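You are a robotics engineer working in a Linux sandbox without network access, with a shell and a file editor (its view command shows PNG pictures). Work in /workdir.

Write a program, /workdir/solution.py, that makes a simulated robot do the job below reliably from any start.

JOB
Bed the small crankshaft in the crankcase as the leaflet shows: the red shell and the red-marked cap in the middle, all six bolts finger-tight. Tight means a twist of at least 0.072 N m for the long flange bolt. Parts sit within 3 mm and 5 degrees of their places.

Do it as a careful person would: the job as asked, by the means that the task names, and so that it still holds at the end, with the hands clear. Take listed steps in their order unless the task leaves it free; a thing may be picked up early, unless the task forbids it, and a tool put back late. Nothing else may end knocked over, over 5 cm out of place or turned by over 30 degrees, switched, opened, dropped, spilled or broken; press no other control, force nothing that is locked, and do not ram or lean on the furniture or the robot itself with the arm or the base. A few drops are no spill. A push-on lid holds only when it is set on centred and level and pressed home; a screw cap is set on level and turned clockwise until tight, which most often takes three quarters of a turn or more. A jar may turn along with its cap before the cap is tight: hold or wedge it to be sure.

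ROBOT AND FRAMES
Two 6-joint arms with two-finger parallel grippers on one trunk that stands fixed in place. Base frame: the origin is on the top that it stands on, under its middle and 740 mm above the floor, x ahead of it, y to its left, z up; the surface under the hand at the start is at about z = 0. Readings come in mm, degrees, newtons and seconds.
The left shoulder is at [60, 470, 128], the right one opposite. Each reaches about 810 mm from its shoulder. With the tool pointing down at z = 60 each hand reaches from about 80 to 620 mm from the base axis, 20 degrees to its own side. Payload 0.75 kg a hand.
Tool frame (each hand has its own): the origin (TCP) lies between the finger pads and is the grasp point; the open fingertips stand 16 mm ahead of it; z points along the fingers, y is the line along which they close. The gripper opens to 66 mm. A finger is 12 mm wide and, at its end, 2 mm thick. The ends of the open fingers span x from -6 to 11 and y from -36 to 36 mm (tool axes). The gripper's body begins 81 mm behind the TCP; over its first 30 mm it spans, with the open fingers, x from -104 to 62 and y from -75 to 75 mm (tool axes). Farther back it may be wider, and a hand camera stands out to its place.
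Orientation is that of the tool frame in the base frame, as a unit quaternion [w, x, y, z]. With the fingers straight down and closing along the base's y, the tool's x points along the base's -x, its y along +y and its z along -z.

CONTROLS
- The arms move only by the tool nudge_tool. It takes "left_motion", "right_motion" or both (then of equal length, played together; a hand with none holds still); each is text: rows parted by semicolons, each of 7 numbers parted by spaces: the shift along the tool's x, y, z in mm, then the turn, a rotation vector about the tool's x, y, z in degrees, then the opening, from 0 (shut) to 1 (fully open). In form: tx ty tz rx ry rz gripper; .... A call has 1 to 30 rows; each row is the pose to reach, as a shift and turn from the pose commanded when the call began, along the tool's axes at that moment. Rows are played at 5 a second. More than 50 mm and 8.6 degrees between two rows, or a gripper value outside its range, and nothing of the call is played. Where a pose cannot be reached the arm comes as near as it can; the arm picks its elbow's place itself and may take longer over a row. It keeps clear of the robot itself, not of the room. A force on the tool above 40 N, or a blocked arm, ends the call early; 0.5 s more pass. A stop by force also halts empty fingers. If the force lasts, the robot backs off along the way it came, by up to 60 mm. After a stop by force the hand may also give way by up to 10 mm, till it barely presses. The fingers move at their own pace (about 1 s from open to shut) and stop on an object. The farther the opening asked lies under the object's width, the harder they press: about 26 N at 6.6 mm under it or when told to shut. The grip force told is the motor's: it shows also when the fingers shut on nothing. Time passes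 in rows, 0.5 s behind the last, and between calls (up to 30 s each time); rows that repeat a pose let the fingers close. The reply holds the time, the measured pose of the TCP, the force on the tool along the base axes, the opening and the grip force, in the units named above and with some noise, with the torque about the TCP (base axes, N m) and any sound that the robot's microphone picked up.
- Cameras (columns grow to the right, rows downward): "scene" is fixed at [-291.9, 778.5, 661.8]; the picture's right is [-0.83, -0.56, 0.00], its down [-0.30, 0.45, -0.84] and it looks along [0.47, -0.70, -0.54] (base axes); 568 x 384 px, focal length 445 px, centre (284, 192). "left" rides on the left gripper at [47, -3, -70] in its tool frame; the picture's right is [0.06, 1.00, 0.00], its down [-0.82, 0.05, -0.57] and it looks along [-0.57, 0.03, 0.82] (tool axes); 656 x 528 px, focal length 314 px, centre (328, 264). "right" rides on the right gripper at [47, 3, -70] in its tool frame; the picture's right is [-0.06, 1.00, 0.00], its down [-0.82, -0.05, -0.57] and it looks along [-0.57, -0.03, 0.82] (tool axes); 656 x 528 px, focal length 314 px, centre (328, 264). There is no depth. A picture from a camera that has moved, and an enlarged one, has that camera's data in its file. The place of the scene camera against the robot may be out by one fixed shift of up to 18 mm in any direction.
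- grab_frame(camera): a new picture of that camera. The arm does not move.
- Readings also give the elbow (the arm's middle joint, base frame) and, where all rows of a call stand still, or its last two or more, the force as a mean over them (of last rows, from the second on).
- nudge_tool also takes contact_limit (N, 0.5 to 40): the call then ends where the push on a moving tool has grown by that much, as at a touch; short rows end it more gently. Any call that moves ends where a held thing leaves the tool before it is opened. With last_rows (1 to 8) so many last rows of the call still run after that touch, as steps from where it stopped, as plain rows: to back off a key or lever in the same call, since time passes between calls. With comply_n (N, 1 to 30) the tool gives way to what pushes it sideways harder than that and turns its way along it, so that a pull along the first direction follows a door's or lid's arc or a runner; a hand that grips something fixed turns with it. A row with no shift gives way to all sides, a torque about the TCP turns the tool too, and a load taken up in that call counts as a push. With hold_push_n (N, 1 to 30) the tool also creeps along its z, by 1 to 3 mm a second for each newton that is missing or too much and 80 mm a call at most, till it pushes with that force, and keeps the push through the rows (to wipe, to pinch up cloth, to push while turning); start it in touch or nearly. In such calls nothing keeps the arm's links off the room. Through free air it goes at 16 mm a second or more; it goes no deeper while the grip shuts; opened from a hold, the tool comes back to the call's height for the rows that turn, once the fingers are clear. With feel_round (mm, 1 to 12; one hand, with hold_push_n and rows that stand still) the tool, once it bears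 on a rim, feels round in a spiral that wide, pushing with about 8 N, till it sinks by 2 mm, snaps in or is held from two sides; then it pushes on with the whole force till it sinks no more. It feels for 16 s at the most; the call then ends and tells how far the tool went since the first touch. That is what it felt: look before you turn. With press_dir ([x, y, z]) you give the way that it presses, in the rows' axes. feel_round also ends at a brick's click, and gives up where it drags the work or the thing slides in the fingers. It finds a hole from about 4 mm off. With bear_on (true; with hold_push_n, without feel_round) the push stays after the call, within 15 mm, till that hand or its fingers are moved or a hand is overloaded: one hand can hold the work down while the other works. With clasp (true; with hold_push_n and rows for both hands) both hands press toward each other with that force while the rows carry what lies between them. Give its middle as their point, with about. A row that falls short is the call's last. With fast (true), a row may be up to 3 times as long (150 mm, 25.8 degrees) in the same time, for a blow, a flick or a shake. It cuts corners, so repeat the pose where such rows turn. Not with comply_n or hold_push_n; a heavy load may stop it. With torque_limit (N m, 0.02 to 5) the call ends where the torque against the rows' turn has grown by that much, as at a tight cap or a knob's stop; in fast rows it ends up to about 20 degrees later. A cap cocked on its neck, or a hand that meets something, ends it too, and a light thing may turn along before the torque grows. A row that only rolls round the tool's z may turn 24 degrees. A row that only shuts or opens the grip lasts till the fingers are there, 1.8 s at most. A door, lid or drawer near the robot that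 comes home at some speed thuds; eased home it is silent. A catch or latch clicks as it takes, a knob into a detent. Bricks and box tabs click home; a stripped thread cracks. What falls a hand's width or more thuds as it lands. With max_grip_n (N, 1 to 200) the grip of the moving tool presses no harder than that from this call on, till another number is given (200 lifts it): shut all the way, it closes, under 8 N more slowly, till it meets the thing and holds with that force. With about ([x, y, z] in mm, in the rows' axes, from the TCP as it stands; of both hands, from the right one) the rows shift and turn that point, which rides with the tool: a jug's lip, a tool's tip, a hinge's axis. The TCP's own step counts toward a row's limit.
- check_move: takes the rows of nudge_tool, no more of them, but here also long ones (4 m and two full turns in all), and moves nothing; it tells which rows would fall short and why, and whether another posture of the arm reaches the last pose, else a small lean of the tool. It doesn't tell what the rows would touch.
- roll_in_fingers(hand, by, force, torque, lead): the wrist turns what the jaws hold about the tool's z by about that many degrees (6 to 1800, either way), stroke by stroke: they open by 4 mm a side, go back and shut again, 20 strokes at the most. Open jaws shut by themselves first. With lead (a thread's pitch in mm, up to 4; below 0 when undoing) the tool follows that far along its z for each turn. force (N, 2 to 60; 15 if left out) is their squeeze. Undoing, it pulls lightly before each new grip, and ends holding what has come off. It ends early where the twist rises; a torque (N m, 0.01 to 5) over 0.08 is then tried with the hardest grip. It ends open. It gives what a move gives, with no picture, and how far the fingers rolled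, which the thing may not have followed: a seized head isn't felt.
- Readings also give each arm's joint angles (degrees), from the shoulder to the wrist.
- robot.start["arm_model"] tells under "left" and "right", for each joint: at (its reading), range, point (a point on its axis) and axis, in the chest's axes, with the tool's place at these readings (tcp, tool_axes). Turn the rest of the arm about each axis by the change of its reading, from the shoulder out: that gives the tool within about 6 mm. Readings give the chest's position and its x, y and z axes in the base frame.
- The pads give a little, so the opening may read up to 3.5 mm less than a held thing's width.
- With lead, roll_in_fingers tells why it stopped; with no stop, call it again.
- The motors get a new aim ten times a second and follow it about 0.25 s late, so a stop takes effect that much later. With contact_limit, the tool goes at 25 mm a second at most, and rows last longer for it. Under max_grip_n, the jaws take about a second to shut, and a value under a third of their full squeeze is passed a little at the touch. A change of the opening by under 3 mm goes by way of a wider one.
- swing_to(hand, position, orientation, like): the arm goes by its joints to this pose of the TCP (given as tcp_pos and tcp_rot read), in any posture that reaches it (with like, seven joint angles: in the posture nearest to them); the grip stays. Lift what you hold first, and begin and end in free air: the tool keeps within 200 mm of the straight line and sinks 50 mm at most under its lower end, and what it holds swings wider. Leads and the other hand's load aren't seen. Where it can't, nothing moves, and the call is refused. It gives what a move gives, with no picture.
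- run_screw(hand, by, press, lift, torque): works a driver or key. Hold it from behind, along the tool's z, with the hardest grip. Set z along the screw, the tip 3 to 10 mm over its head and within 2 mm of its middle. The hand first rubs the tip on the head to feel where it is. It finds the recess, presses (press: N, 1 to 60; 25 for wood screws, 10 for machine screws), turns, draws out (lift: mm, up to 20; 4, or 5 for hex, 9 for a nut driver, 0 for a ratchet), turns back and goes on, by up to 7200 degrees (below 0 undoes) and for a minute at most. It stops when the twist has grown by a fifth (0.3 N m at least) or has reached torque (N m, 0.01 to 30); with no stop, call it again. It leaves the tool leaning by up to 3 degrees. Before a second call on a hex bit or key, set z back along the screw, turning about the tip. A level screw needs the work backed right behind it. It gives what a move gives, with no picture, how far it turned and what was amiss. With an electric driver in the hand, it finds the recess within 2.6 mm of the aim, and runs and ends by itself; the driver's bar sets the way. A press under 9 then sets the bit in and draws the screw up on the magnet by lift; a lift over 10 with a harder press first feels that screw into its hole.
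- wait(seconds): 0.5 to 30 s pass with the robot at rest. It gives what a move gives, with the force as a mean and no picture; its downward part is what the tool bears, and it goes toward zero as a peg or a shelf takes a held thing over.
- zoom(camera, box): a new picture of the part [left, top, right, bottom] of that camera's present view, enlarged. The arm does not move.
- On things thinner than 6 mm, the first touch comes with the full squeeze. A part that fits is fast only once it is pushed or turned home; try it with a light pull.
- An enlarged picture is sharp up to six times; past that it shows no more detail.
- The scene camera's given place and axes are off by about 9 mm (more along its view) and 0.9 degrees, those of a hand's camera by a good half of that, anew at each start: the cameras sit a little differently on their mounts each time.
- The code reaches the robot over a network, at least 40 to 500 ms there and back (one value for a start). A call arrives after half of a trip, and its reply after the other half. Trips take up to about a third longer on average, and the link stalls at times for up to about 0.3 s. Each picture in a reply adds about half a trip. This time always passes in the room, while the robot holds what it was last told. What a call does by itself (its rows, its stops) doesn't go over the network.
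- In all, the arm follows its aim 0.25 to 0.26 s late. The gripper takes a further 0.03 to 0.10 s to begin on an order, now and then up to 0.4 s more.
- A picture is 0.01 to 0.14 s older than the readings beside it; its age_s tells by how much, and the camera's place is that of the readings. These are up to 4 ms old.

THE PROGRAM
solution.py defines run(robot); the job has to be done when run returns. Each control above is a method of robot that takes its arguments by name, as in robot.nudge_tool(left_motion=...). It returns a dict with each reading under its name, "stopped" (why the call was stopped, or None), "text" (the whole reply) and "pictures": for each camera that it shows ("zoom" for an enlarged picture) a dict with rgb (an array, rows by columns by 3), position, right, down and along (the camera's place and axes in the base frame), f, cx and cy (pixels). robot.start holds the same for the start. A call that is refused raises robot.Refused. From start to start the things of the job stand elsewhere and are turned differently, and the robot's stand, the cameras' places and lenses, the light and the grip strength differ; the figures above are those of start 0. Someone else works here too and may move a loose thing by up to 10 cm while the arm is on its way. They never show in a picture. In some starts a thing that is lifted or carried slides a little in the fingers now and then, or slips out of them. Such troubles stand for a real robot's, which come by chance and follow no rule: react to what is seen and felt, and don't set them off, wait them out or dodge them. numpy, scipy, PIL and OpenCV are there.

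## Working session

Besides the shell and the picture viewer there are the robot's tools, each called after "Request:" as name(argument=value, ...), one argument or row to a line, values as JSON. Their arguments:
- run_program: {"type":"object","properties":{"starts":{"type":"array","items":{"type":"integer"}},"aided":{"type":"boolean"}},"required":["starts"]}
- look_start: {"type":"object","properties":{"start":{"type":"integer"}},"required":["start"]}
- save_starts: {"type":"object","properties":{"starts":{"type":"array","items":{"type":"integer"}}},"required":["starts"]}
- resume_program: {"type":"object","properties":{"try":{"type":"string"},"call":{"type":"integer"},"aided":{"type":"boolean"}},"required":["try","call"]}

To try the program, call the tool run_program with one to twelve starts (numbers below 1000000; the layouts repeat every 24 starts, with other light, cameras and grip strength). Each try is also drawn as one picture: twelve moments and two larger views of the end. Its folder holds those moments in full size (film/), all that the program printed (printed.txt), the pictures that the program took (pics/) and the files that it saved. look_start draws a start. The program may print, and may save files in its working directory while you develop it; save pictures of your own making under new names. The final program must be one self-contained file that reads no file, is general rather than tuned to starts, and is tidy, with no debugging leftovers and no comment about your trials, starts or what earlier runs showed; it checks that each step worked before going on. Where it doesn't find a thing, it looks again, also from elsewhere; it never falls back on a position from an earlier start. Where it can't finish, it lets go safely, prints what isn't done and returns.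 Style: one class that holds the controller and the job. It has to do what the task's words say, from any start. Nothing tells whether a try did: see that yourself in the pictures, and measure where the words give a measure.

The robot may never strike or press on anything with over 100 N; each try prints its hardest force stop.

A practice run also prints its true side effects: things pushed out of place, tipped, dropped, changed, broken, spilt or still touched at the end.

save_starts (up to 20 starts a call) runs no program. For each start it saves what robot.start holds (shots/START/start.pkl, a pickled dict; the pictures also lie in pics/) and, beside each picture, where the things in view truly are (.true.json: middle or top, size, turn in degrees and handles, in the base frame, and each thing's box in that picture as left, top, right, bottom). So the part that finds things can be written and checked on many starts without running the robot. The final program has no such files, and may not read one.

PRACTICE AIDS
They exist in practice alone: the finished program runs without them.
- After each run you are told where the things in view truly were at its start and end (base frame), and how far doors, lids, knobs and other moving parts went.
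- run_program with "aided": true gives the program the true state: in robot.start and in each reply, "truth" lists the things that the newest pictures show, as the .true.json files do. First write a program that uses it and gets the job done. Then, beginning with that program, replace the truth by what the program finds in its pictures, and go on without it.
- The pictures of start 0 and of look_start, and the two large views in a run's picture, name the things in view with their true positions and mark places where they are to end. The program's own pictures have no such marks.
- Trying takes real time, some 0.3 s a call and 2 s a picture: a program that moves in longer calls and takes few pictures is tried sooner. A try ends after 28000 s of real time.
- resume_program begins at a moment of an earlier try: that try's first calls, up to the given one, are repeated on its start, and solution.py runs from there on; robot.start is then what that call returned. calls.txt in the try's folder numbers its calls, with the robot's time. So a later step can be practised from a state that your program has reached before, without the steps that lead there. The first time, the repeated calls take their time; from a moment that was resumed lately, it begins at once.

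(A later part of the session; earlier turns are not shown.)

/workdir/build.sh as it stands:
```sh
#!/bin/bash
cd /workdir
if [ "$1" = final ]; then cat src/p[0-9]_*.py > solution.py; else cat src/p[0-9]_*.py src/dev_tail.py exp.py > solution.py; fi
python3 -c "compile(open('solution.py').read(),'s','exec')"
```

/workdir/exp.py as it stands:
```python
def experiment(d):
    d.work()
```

```bash
cd /workdir; cat src/p9_job.py
```

```text
    # ------------------------------------------------------------ tightening

    def resists(self, hand, gap):
        """Whether the bolt in the fingers twists back harder than it did running freely, or prises them apart."""
        twisted = self.reading[hand + "_wrist_torque"][2]
        if twisted > np.median(self.free_twist[hand]) + 0.125 or self.gap(hand) > gap + 0.7:
            return True
        self.free_twist[hand].append(twisted)
        return False

    def run_in(self, hand, bolt, care):
        """Turns a bolt in by half turns of the wrist, the last care mm in small steps; tells whether it resists."""
        tips, proud = HANDLING["bolt"]["tips"], bolt["slot"][2, 3] - CAP_HEIGHT
        self.set_fingers(hand, FULL_GAP)
        self.travel(hand, shift(z=20) @ pose(bolt["place"][:3, 3]) @ gripping(tips))
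        picture = self.look(hand, apply(bolt["place"], grid(X, Y, 30, 60)))
        head = self.fit_standing(picture, bolt, 2, range(-30, 30, 10), 0.1)[0]
        first = 90 - 15 * SIDE[hand]
        grip = pose(head[:3, 3], rot(Z * (first + wrap(heading(head[:3, 0]) - first, 60)))) @ gripping(tips)
        self.set_fingers(hand, 22)
        self.move(hand, shift(z=14) @ grip)
        self.move(hand, grip, 4)
        sunk, tight, gripped = 0.0, False, True
        while sunk < proud + 2.5 and gripped and not tight:
            across, tries = (1.0, 3) if sunk else (0.5, 12)
            self.settle(hand, shift(z=-min(sunk, proud)) @ grip, across, 0.8, (0.5, 0.5, 2), tries)
            self.set_fingers(hand, 0)
            step, gap = 180 if sunk < proud - care else 20, self.gap(hand)
            for _ in range(180 // step):
                gripped = (self.play(hand, [self.aim[hand] @ turn(z=step * share) for share in (0.5, 1)])
                           and self.gap(hand) > HANDLING["bolt"]["width"] - 1.5)
                sunk += step / 360 * BOLT_PITCH
                tight = gripped and self.resists(hand, gap)
                if tight or not gripped:
                    break
            else:
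                self.opening[hand] = 22 / FULL_GAP
                self.play(hand, [self.aim[hand] @ turn(z=angle) for angle in (0, -90, -180)])
        self.set_fingers(hand, 24)
        self.let_go(hand, 24, 22)
        bolt["slot"] = shift(z=-min(sunk, proud)) @ bolt["slot"]
        return tight

    def tighten(self, bolt):
        """Tells whether the bolt was brought to resist with its flange down on the cap."""
        hand = min(HANDS, key=lambda hand: np.linalg.norm(bolt["place"][:3, 3] - SHOULDER[hand]))
        for care in (1.4, 3, 3, 3, 3):
            tight, counted = self.run_in(hand, bolt, care), bolt["slot"][2, 3] - CAP_HEIGHT
            error = self.inspect(hand, bolt)
            seen = counted if error is None else max(counted + error[2], 0)
            bolt["slot"] = at_height(bolt["slot"], CAP_HEIGHT + (counted if abs(seen - counted) < 2.2 else seen))
            bolt["place"] = self.case @ bolt["slot"]
            if tight and min(counted, seen) < 1.2 and seen < 3:
                return True
        return False

    # ------------------------------------------------------------ the job

    def install(self, kind, seat, relay=None):
        """Brings a part of this kind to its seat, by way of the relay seat where it takes both arms."""
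        loose = [part for part in self.things if part["kind"] == kind and part["in"] is not self.crankcase]
        part = min(loose, key=lambda part: min(np.linalg.norm(part["place"][:3, 3] - SHOULDER[hand]) for hand in HANDS))
        nominal = inv(gripping(HANDLING[kind]["tips"]))
        for _ in range(20):
            hands = sorted(HANDS, key=lambda hand: np.linalg.norm(part["place"][:3, 3] - SHOULDER[hand]))
            ways = [(hand, goal) for goal in (seat, relay) for hand in hands if goal is not None
                    and self.grasps(hand, part) and self.approach(hand, part, goal, nominal)[0]]
            if not ways:
                raise RuntimeError(f"the {kind} lies out of reach")
            hand, goal = ways[0]
            if self.take(hand, part):
                self.set_in(hand, part, goal)
            if part["held"] is not None:
                part["place"] = self.tool(hand) @ part["held"]
                self.recover(part)
            if part["in"] is self.crankcase and self.sits(hand, part) and same_place(part["slot"], seat):
                return
        raise RuntimeError(f"the {kind} could not be set in")

    def prepare(self):
        for hand in HANDS:
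            self.move(hand, at_height(self.tool(hand), max(self.tool(hand)[2, 3], 240)))
            self.park(hand)
        for hand in HANDS:
            self.calibrate(hand)
        if not self.read_flywheel_end():
            raise RuntimeError("the label at the flywheel end was not found")
        self.crankcase = self.add_thing("crankcase", self.case)
        standing = [self.add_thing(kind, None) for kind in ON_THE_BENCH]
        for holder in standing:
            for kind, slot in CONTENTS.get(holder["kind"], ()):
                self.add_thing(kind, None, holder, slot)
        missing = self.survey(standing)
        if missing:
            raise RuntimeError("not found: " + ", ".join(thing["kind"] for thing in missing))

    def seats(self):
        """The bearings' places along the crankcase, the one that both arms reach best coming last."""
        return sorted(SADDLES, key=lambda y: -abs(apply(self.case, y * Y)[1]))

    def fit_shells(self):
        holder = next(thing for thing in self.things if thing["kind"] == "shell holder")
        hand = HANDS[int(holder["place"][1, 3] < 0)]
        any(self.locate(hand, holder, pointing_down(holder["place"][:3, 3])) for _ in range(3))
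        for y in sorted(SADDLES, key=abs):
            self.install("copper shell" if y else "red shell", shift(y=y))
        self.put_back(holder)

    def fit_crankshaft(self):
        self.install("crankshaft", np.eye(4))

    def check_crankshaft(self):
        """Levels the crankshaft, which turns freely in its bearings; tells whether its throws lie level."""
        hand = HANDS[int(self.case[1, 3] < 0)]
        self.travel(hand, gripping(apply(self.case, 70 * Z)))
        error = self.true_up(hand, next(part for part in self.things if part["kind"] == "crankshaft"))
        return error is not None and abs(error[4]) < 5

    def fit_caps(self):
        for y in self.seats():
            self.install("narrow cap" if y else "wide cap", shift(y=y), shift(y=self.seats()[-1]))
        self.check_crankshaft()

    def fit_bolts(self):
        height = CAP_HEIGHT + BOLT_PROUD
        near = min((-BOLT_X, BOLT_X), key=lambda x: apply(self.case, x * X)[0])
        for y, x in itertools.product(self.seats(), (-near, near)):
            self.install("bolt", shift(x, y, height), shift(near, self.seats()[-1], height))

    def tighten_bolts(self):
        loose = [bolt for bolt in self.contents(self.crankcase) if bolt["kind"] == "bolt" and not self.tighten(bolt)]
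        if loose:
            raise RuntimeError(f"{len(loose)} of the bolts would not come tight")
        if not self.check_crankshaft():
            print("Not confirmed: that the crankshaft's throws lie level.")

    def work(self):
        """Does the steps in the leaflet's order; after one that fails, lets go and says what is left."""
        steps = {"finding the parts": self.prepare, "laying the shells": self.fit_shells,
                 "laying the crankshaft": self.fit_crankshaft, "setting the caps on": self.fit_caps,
                 "putting the bolts in": self.fit_bolts, "tightening the bolts": self.tighten_bolts}
        try:
            for name in list(steps):
                steps[name]()
                del steps[name]
            print("Done: the crankshaft is bedded and all six bolts are finger-tight.")
        except Exception as trouble:
            print(f"Stopped: {trouble}. Not done: {', '.join(steps)}.")
        try:
            self.empty_hands()
            for hand in HANDS:
                self.park(hand)
        except Exception as trouble:
            print(f"Not done: taking the hands clear ({trouble}).")


def run(robot):
    Assembler(robot).work()
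```

```bash
cd /workdir; ./build.sh final; cmp solution.py tools/solution_v1.py && echo same; cat src/p7_handling.py
```

```text
same

    def read_flywheel_end(self):
        """Turns the crankcase's frame so that the label's arrow points along -y; tells whether it was read."""
        for hand in sorted(HANDS, key=lambda hand: -SIDE[hand] * self.case[1, 3]):
            for side in (-1, 1):
                label = apply(self.case, (70.5 * side, 0, -62))
                vantage = (label[0] + 15 * side, label[1] + 100 * SIDE[hand], 240)
                self.travel(hand, pointing_down(vantage, -90 * SIDE[hand]))
                arrow = read_label(self.look(hand, label + grid(X, Y, 60, 120)), label)
                if arrow > 0:
                    self.case = self.case @ turn(z=180)
                    self.case_views = [(by, joints, seen @ turn(z=180)) for by, joints, seen in self.case_views]
                if arrow:
                    return True
        return False

    # ------------------------------------------------------------ knowing where things are
    # A thing has a kind, a place and may be "in" a holder or the crankcase, at its "slot" there, or "held".

    def contents(self, thing):
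        return [part for part in self.things if part["in"] is thing]

    def set_place(self, thing, place):
        thing["place"] = place
        for part in self.contents(thing):
            part["place"] = place @ part["slot"]

    def add_thing(self, kind, place, holder=None, slot=None):
        self.things.append({"kind": kind, "place": place, "holder": holder, "in": holder, "slot": slot,
                            "held": None, "missed": 0})
        return self.things[-1]

    def model_of(self, thing):
        return combine([(SHAPES[thing["kind"]], np.eye(4))]
                       + [(SHAPES[part["kind"]], part["slot"]) for part in self.contents(thing)])

    def occluders(self, picture, skip=()):
        """The fingers and the things nearby, as they hide others in this picture."""
        seen = inv(picture["camera"])
        return [picture["fingers"]] + [
            (SHAPES[thing["kind"]], seen @ thing["place"]) for thing in self.things
            if all(thing is not other for other in skip) and np.linalg.norm((seen @ thing["place"])[:3, 3]) < 330]

    def fit(self, picture, model, guess, spread, reach, others):
        """Fits a model near a guess in the base frame; gives its pose and the share of edges found."""
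        place, share, count = fit_model([(picture, others)], model, inv(picture["camera"]) @ guess, spread, reach)
        return picture["camera"] @ place, share if count > 25 else 0.0

    def fit_case(self, picture):
        """The crankcase's pose as the hand that took this picture must reckon with it."""
        place, share = self.fit(picture, CASE, self.case, (3, 3, 1, 0.4, 0.4, 0.5), 2.5,
                                self.occluders(picture, [self.crankcase]))
        return place if share > 0.5 else self.case

    def fit_standing(self, picture, thing, half, yaws, height):
        """Searches round the place of a thing that stands level, its height known to about so many mm."""
        model, seen = self.model_of(thing), inv(picture["camera"])
        others = self.occluders(picture, [thing] + self.contents(thing))
        places = [seen @ upright(thing["place"]) @ turn(z=yaw) for yaw in yaws]
        found = sweep(picture, model, places, grid(seen[:3, 0], seen[:3, 1], half, 1.5), others, 1.5)
        fits = [self.fit(picture, model, picture["camera"] @ place, (3, 3, height, 0.1, 0.1, 4), 2.0, others)
                for _, place in found]
        return max(fits, key=lambda fit: fit[1], default=(thing["place"], 0.0))

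    def fit_held(self, picture, part):
        """The pose in the tool's frame of the part in the fingers, where it may have slid or swung."""
        model, seen = SHAPES[part["kind"]], inv(self.mount[picture["hand"]])
        others = [picture["fingers"]]
        unmoved = fit_model([(picture, others)], model, seen @ part["held"], (1, 0.1, 0.1, 0.1, 0.3, 0.3), 1.0)
        places = [seen @ pose(FINGERTIP) @ turn(y=angle) @ pose(-FINGERTIP) @ part["held"]
                  for angle in (0, -3, 3, -6, 6, -10, 10)]
        aside = 0.1 if part["kind"] == "bolt" else 1.0
        found = sweep(picture, model, places, grid(aside * seen[:3, 0], seen[:3, 2], 5, 1.0), others, 1.0)
        fits = [fit_model([(picture, others)], model, place, (2 * aside, 0.3 * aside, 2, 0.5 * aside, 3, 0.5), 1.5)
                for _, place in found]
        place, share = max([unmoved] + fits, key=lambda fit: fit[1] + 0.04 * (fit is unmoved)
                           - 0.005 * np.linalg.norm(untwist(inv(unmoved[0]) @ fit[0])))[:2]
        return inv(seen) @ place, share

    def spot(self, picture, thing, least=0.5):
        """Looks for a thing anywhere on the bench in this picture and notes its place; gives how well it shows."""
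        kind = thing["kind"]
        others = [other["place"] for other in self.things if other is not thing and other["place"] is not None
                  and other["kind"] in FOOTPRINTS]
        if kind not in picture:
            picture[kind] = scan(picture, self.model_of(thing), 180 if "cap" in kind else 360)
        for share, place in picture[kind]:
            if (share > least and all(np.linalg.norm((place - other)[:2, 3]) > 15 for other in others)
                    and ("cap" not in kind or is_marked(picture, place) == (kind == "wide cap"))):
                self.set_place(thing, upright(place))
                return share
        return 0.0

    def look_over(self, hand, x, y):
        self.travel(hand, pointing_down((x, y, 290)))
        return self.look(hand, [(x + ahead, y + aside, 0) for ahead in (-57, 153) for aside in (-190, 190)])

    def survey(self, things):
        """Looks over the bench till these things are found; gives those that were not."""
        shares = np.full(len(things), 0.48)
        for thing in things:
            thing["place"] = None
        rounds = (((0, 250), (130, 250), (260, 250)), ((260, 140), (140, 130), (-60, 230), (230, 380)))
        for stops in rounds:
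            for hand, (x, y) in itertools.product(HANDS, stops):
                if (shares < 0.6).any():
                    picture = self.look_over(hand, x, y * SIDE[hand])
                    for index in np.flatnonzero(shares < 0.6):
                        shares[index] = max(shares[index], self.spot(picture, things[index], shares[index]))
            if (shares > 0.55).all():
                break
        return [thing for thing in things if thing["place"] is None]

    def locate(self, hand, thing, tool):
        """Looks from above the tool's pose at a thing on the bench; tells whether it is still about there."""
        self.travel(hand, at_height(tool, TRAVEL_HEIGHT))
        corners = grid(FOOTPRINTS[thing["kind"]][0] * X, FOOTPRINTS[thing["kind"]][1] * Y, 1.3, 2.6)
        picture = self.look(hand, apply(thing["place"], np.vstack([corners, corners + 45 * Z])))
        place, share = self.fit_standing(picture, thing, 12, (-6, -3, 0, 3, 6), 1.5)
        if share > 0.52:
            self.set_place(thing, at_height(upright(place), place[2, 3] / 2))
            shells = [part for part in self.contents(thing) if "shell" in part["kind"]]
            if any(shell["kind"] == "red shell" for shell in shells):
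                reddest = max(shells, key=lambda shell: redness(picture, apply(shell["place"], -15.2 * Z)))
                for shell in shells:
                    shell["kind"] = "red shell" if shell is reddest else "copper shell"
            return True
        if not self.spot(self.look(hand), thing):
            if "cap" in thing["kind"]:
                self.recover(thing)
            elif self.survey([thing]):
                raise RuntimeError(f"the {thing['kind']} was not found")
        return False

    # ------------------------------------------------------------ taking parts

    def grasps(self, hand, part):
        """The tool's poses in which it can take the part, the handiest first."""
        spec = HANDLING[part["kind"]]
        options = [upright(part["place"]) @ gripping((0, 0, 0), yaw) @ inv(gripping((0, 0, 0))) @ gripping(spec["tips"])
                   for yaw in np.arange(0, 360, min(spec["period"], 180))]
        return sorted((tool for tool in options if within_reach(hand, tool)), key=lambda tool: tool[0, 0])

    def is_free(self, thing, place):
        """Whether a thing could stand here without touching another."""
        half_x, half_y = FOOTPRINTS[thing["kind"]]
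        points = apply(place, grid(half_x * X, half_y * Y, 1, 0.1))
        others = [(other["kind"], other["place"]) for other in self.things
                  if other is not thing and other["in"] is None and other["kind"] in FOOTPRINTS]
        return all((np.abs(apply(inv(where), points)[:, :2]) > np.add(FOOTPRINTS[kind], 4)).any(1).all()
                   for kind, where in others + [("mast", np.eye(4))])

    def handles(self, hand, holder):
        """Poses of the tool, and openings, in which it can slide a holder over the bench."""
        outward = unit((holder["place"][:3, 3] - SHOULDER[hand]) * (1, 1, 0))
        if holder["kind"] == "bolt holder":
            bolt = max(self.contents(holder), key=lambda bolt: bolt["place"][:3, 3] @ outward)
            return [(tool, 26) for tool in self.grasps(hand, bolt)]
        far = 52 * np.sign(outward @ holder["place"][:3, 1])
        return [(holder["place"] @ gripping((0, y, 12), yaw), 56) for y in (0, far) for yaw in (-90, 90)]

    def slide(self, hand, holder, goal):
        """Slides a holder over the bench to another place; tells whether it could be taken hold of."""
        motion = goal @ inv(holder["place"])
        for tool, gap in self.handles(hand, holder):
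            if self.clear(hand, tool) and self.clear(hand, motion @ tool):
                self.travel(hand, shift(z=45) @ tool)
                self.set_fingers(hand, gap)
                self.sink(hand, tool, 30, 1.0)
                self.move(hand, tool, 6)
                self.set_fingers(hand, 0)
                if self.gap(hand) > gap - 20:
                    self.move(hand, motion @ tool, 4)
                    self.settle(hand, motion @ tool, 2.0, 2.0, 2.0, 4)
                    holder.setdefault("home", holder["place"])
                    self.set_place(holder, goal)
                self.let_go(hand, gap, 50)
                return True
        return False

    def drag(self, hand, part):
        """Draws a loose part lengthwise away from the arm's own base, under the shut fingertips."""
        model = fallen_shape(part["kind"])
        core = apply(part["place"], model["core"])
        middle, axis = core.mean(0), np.linalg.svd((core - core.mean(0)) * (1, 1, 0))[2][0]
        ways = sorted((axis, -axis), key=lambda way: way @ (SHOULDER[hand] - middle))
        for way, lean in itertools.product(ways, (10, 20, 30)):
            column = middle + 0.9 * ((core - middle) @ way).max() * way + np.arange(45, -20, -0.5)[:, None] * Z
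            top = column[inside(apply(inv(part["place"]), column), model["solids"]).argmax()]
            tool = pointing_down(top - Z, heading(top - SHOULDER[hand]), lean) @ pose(-FINGERTIP)
            if not self.obstructed(core + 50 * way + 2 * Z, part).any() and self.clear(hand, tool):
                self.travel(hand, shift(z=45) @ tool)
                self.set_fingers(hand, 0)
                self.sink(hand, tool, 8, 0.7, 1.0)
                self.move(hand, tool, 2)
                self.bear(hand, -7)
                self.move(hand, pose(45 * way) @ tool, 3)
                self.let_go(hand, 0, 50)
                part["place"] = pose(22 * way) @ part["place"]
                return True
        return False

    def make_room(self, hand, part):
        """Moves a part, or its holder, away from the arm's own base till the fingers can get at it."""
        holder = part["in"]
        if holder is None:
            return self.drag(hand, part)
        outward = heading(part["place"][:3, 3] - SHOULDER[hand])
        yaws = (0, -20, 20) if holder["kind"] == "shell holder" else (0,)
        for length, yaw, swerve in itertools.product((15, 30, 45, 60, 75), yaws, (0, 20, -20, 40, -40)):
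            step = rot(Z * (outward + swerve)) @ X
            halfway, nearly, goal = (pose(way * step) @ holder["place"] @ turn(z=yaw * share)
                                     for way, share in ((length / 2, 0.5), (length - 7, 1), (length, 1)))
            if (self.is_free(holder, halfway) and self.is_free(holder, goal)
                    and any(self.clear(hand, nearly @ inv(holder["place"]) @ tool)
                            for tool in self.grasps(hand, part))):
                return self.slide(hand, holder, goal)
        return False

    def put_back(self, holder):
        """Slides a holder back where it stood, if it had to be moved far."""
        hand, home = HANDS[int(holder["place"][1, 3] < 0)], holder.get("home", holder["place"])
        for _ in range(3):
            away = untwist(inv(home) @ holder["place"])
            if np.linalg.norm(away[:2]) < 25 and abs(away[5]) < 15:
                return
            if self.locate(hand, holder, pointing_down(holder["place"][:3, 3])) and self.is_free(holder, home):
                self.slide(hand, holder, at_height(home, holder["place"][2, 3]))

    def holds(self, hand, width):
        return abs(self.gap(hand) - width) < 2.5

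    def sink(self, hand, target, height, across, angle=0.5, pace=4.0, tries=30):
        """Goes to a height above the target and comes to rest exactly there."""
        target = leaned(hand, shift(z=height) @ target)
        return self.move(hand, target, pace) and self.settle(hand, target, across, 1.0, angle, tries)

    def take(self, hand, part):
        """Takes a part from the bench, its holder or the crankcase and lifts it; tells whether it is held."""
        spec, seated = HANDLING[part["kind"]], part["in"] is self.crankcase
        self.set_fingers(hand, FULL_GAP)
        if not seated and not self.locate(hand, part["in"] or part, self.grasps(hand, part)[0]):
            return False
        tool = next((tool for tool in self.grasps(hand, part) if self.clear(hand, tool)), None)
        if tool is None:
            if seated or not self.make_room(hand, part):
                raise RuntimeError(f"the {part['kind']} lies where the fingers cannot get at it")
            return False
        self.travel(hand, shift(z=18 if part["kind"] == "bolt" else 45) @ tool)
        picture = self.look(hand, apply(part["place"], grid(X, Y, 1, 2) * (100 if spec["weight"] > 5 else 50)))
        yaws = range(-30, 30, 10) if part["kind"] == "bolt" else (-3, 0, 3)
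        place, share = self.fit_standing(picture, part, 4, yaws, 0.1)
        part["missed"] = part["missed"] + 1 if share < 0.5 else 0
        if part["missed"] > 1:
            self.recover(part)
        if share < 0.5:
            return False
        part["place"] = upright(place)
        tool = min(self.grasps(hand, part), key=lambda option: np.linalg.norm(pose_error(option, tool)[3:]))
        return self.grasp(hand, part, tool, spec["width"], spec["room"] if seated else 14)

    def grasp(self, hand, part, tool, width, room):
        """Comes down on a part, shuts the fingers at this pose and lifts it; tells whether it is held."""
        self.set_fingers(hand, width + room)
        self.sink(hand, tool, 16, 0.6, 0.8, 8)
        if self.move(hand, tool, 4) and self.tool(hand)[2, 3] < tool[2, 3] + 4:
            self.settle(hand, tool, 0.4, 0.5, 0.6)
        miss = untwist(inv(tool) @ self.tool(hand)) * (1, 0, 1, 0, 1, 0)
        held = inv(tool @ twist(miss)) @ part["place"]
        if np.linalg.norm(miss[:3]) < 2.5:
            self.set_fingers(hand, 0)
        if not self.holds(hand, width):
            self.let_go(hand, width + room)
            return False
        part.update({"in": None, "slot": None, "held": held, "taken at": part["place"]})
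        self.bear(hand, HANDLING[part["kind"]]["weight"])
        self.move(hand, leaned(hand, shift(z=42) @ tool), 5)
        return self.holds(hand, width)

    def let_go(self, hand, gap, rise=40):
        self.bear(hand, 0)
        self.set_fingers(hand, gap)
        self.move(hand, leaned(hand, shift(z=rise) @ self.tool(hand)), 8)
        self.set_fingers(hand, FULL_GAP)

    # ------------------------------------------------------------ setting parts in

    def approach(self, hand, part, seat, held):
        """Whether the tool reaches a seat, and the seat turned, as the part allows, the handiest way round."""
        spec = HANDLING[part["kind"]]
        options = [(turned, shift(z=spec["hover"] - 5) @ self.case @ turned @ inv(held))
                   for turned in (seat @ turn(z=yaw) for yaw in range(0, 360, spec["period"]))]
        turned, tool = min(options, key=lambda option: option[1][0, 0] - 0.5 * within_reach(hand, option[1]))
        return "shell" in part["kind"] or within_reach(hand, tool), turned

    def check_hold(self, picture, part):
        held, share = self.fit_held(picture, part)
        if share > 0.45:
            part["held"] = held

    def sight(self, hand, part, seat):
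        """Looks at the held part and the crankcase; gives the tool's pose that seats the part."""
        picture = self.look(hand)
        if part["kind"] != "bolt":
            self.check_hold(picture, part)
        part["place"] = picture["tool"] @ part["held"]
        return self.fit_case(picture) @ seat @ inv(part["held"])

    def lay_shell(self, hand, part, seat, target):
        """Lets the shell slip in from just above its saddle, then squeezes it flush with the saddle's wall."""
        width, saddle = HANDLING[part["kind"]]["width"], target @ part["held"]
        above = max(1.5, saddle[2, 3] - 15.3 - apply(target, FINGERTIP)[2])
        self.sink(hand, target, above + 8, 0.35, pace=6)
        self.move(hand, leaned(hand, shift(z=above) @ target), 3)
        self.set_fingers(hand, width + 8)
        way_round = 180 * (saddle[:3, 0] @ target[:3, 0] > 0)
        self.move(hand, leaned(hand, upright(saddle) @ gripping((0, 0, -20), way_round)), 3)
        self.set_fingers(hand, 0)
        self.let_go(hand, width + 10, 48)
        return True

    def lay_crankshaft(self, hand, part, seat, target):
        self.sink(hand, target, 31, (0.5, 0.4), 0.3)
        self.move(hand, shift(z=10) @ target, 4)
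        target = self.sight(hand, part, seat)
        for height in (6, 3):
            self.sink(hand, target, height, (0.15, 0.8), (0.4, 0.6, 0.15), 3)
        self.move(hand, shift(z=-2) @ target, 2)
        self.let_go(hand, 52, 45)
        return True

    def lay_cap(self, hand, part, seat, target):
        self.sink(hand, target, 30, (0.6, 0.4), 0.4)
        self.sink(hand, target, 7, (0.4, 0.3), 0.4)
        self.sink(hand, target, 2, (0.5, 0.25), 0.4, 2)
        self.move(hand, shift(z=-1) @ target, 2)
        self.bear(hand, -8)
        self.bear(hand, 0)
        self.settle(hand, at_height(target, self.tool(hand)[2, 3]), (0.8, 0.25), 1.5, 1.0, 6)
        self.let_go(hand, HANDLING[part["kind"]]["width"] + 6)
        return True

    def feel_for_hole(self, hand, target):
        """Dips the held bolt into a hole near the target; gives the target that is right, or None."""
        for along, aside in ((0, 0), (1.5, 0), (-1.5, 0), (0, 1.3), (0, -1.3), (3, 0), (-3, 0)):
            trial = pose(along * unit(target[:3, 0] * (1, 1, 0)) + aside * target[:3, 1]) @ target
            self.sink(hand, trial, 34, 0.35, 0.35, tries=12)
            self.move(hand, shift(z=24) @ trial, 3)
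            if self.tool(hand)[2, 3] < target[2, 3] + 28:
                return trial
        self.move(hand, leaned(hand, shift(z=39) @ target), 4)
        return None

    def lay_bolt(self, hand, part, seat, target):
        """Finds the hole, then lowers the bolt onto its thread."""
        target = self.feel_for_hole(hand, target)
        if target is None:
            return False
        self.move(hand, shift(z=7) @ target, 4)
        self.settle(hand, shift(z=7) @ target, 0.5, 1.5, 0.5, 4)
        self.move(hand, shift(z=0.5) @ target, 2)
        self.let_go(hand, 23, 20)
        return True

    def set_in(self, hand, part, seat):
        """Carries the held part to a seat (crankcase's frame), lowers it in and lets go; tells whether it did."""
        spec, lay = HANDLING[part["kind"]], getattr(self, "lay_" + family(part["kind"]))
        seat = self.approach(hand, part, seat, part["held"])[1]
        beside = pointing_down((130, self.case[1, 3] + 190 * SIDE[hand], TRAVEL_HEIGHT))
        for _ in range(3):
            # A dark bolt shows well only with the bench behind it.
            if part["kind"] == "bolt" and self.travel(hand, beside):
                self.check_hold(self.look(hand, apply(self.tool(hand) @ part["held"], (-50 * Z, 25 * Z))), part)
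            if self.holds(hand, spec["width"]):
                self.travel(hand, shift(z=spec["hover"]) @ self.case @ seat @ inv(part["held"]))
            if not self.holds(hand, spec["width"]):
                return False
            if lay(hand, part, seat, self.sight(hand, part, seat)):
                part.update({"in": self.crankcase, "slot": seat, "held": None, "place": self.case @ seat})
                return True
        return False

    def inspect(self, hand, part):
        """Measures a part in the crankcase; gives its error (mm, degrees) in its slot, or None if it does not show."""
        rolls = [turn(y=angle) for angle in range(-40, 41, 10)]
        heads = [shift(z=height) @ turn(z=angle) for angle in (-20, 0, 20) for height in (0, 2, 4, 6, -2)]
        spread, starts = {"shell": ((0.2, 1, 0.2, 0.3, 8, 0.3), rolls),
                          "crankshaft": ((0.5, 1, 0.5, 0.3, 8, 0.3), rolls[2:-2]),
                          "cap": ((1, 1, 0.2, 0.5, 1, 1), [shift(z=height) for height in (0, 2, 4)]),
                          "bolt": ((0.5, 0.5, 0.5, 0.2, 0.2, 8), heads)}[family(part["kind"])]
        for yaw in (None, -30, 5):
            if yaw is not None:
                self.travel(hand, gripping(apply(self.case @ part["slot"], 60 * Z), yaw * SIDE[hand]))
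            picture = self.look(hand)
            seat, others = self.fit_case(picture) @ part["slot"], self.occluders(picture, [part])
            fits = [self.fit(picture, SHAPES[part["kind"]], seat @ start, spread, 1.5, others) for start in starts]
            doubt = (0.02, 0.02, 0.02, 0, 0.002, 0)
            place, share = max(fits, key=lambda fit: fit[1] - np.linalg.norm(untwist(inv(seat) @ fit[0]) * doubt))
            if share > 0.48:
                part["place"] = self.case @ part["slot"] @ inv(seat) @ place
                return untwist(inv(seat) @ place)
        return None

    def level(self, hand, part, roll):
        """Presses a shell's raised rim down with the shut fingertips, or both pins of the crankshaft with open ones."""
        point, yaw, gap = {"shell": ((-18.5 * np.sign(roll), 0, -0.3), 0, 0),
                           "crankshaft": ((0, 0, 11.3), 27, FULL_GAP)}[family(part["kind"])]
        target = gripping(apply(self.case @ part["slot"], point), wrap(heading(self.case[:3, 0]), 180) + yaw)
        self.set_fingers(hand, gap)
        self.sink(hand, target, 22, 0.6, 0.3, 8)
        self.move(hand, leaned(hand, target), 2)
        self.settle(hand, leaned(hand, target), 1.5, 0.5, 1.0, 6)
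        self.let_go(hand, gap, 40)

    def true_up(self, hand, part):
        """Levels a part in the crankcase if it has rolled; gives the error that is left, as inspect does."""
        most_roll = {"shell": 7.5, "crankshaft": 2.5}.get(family(part["kind"]), np.inf)
        for tries_left in (3, 2, 1, 0):
            error = self.inspect(hand, part)
            if error is None or abs(error[4]) < most_roll or not tries_left:
                return error
            self.level(hand, part, error[4])

    def sits(self, hand, part):
        """Whether a part lies right in its slot in the crankcase; one that is gone is sought."""
        error = self.true_up(hand, part)
        if error is None:
            self.recover(part)
            return False
        limits = (2, 2, 2.5 if part["kind"] == "bolt" else 1.6, 3, 4.5)
        return "shell" in part["kind"] or (np.abs(error[:5]) < limits).all()
```

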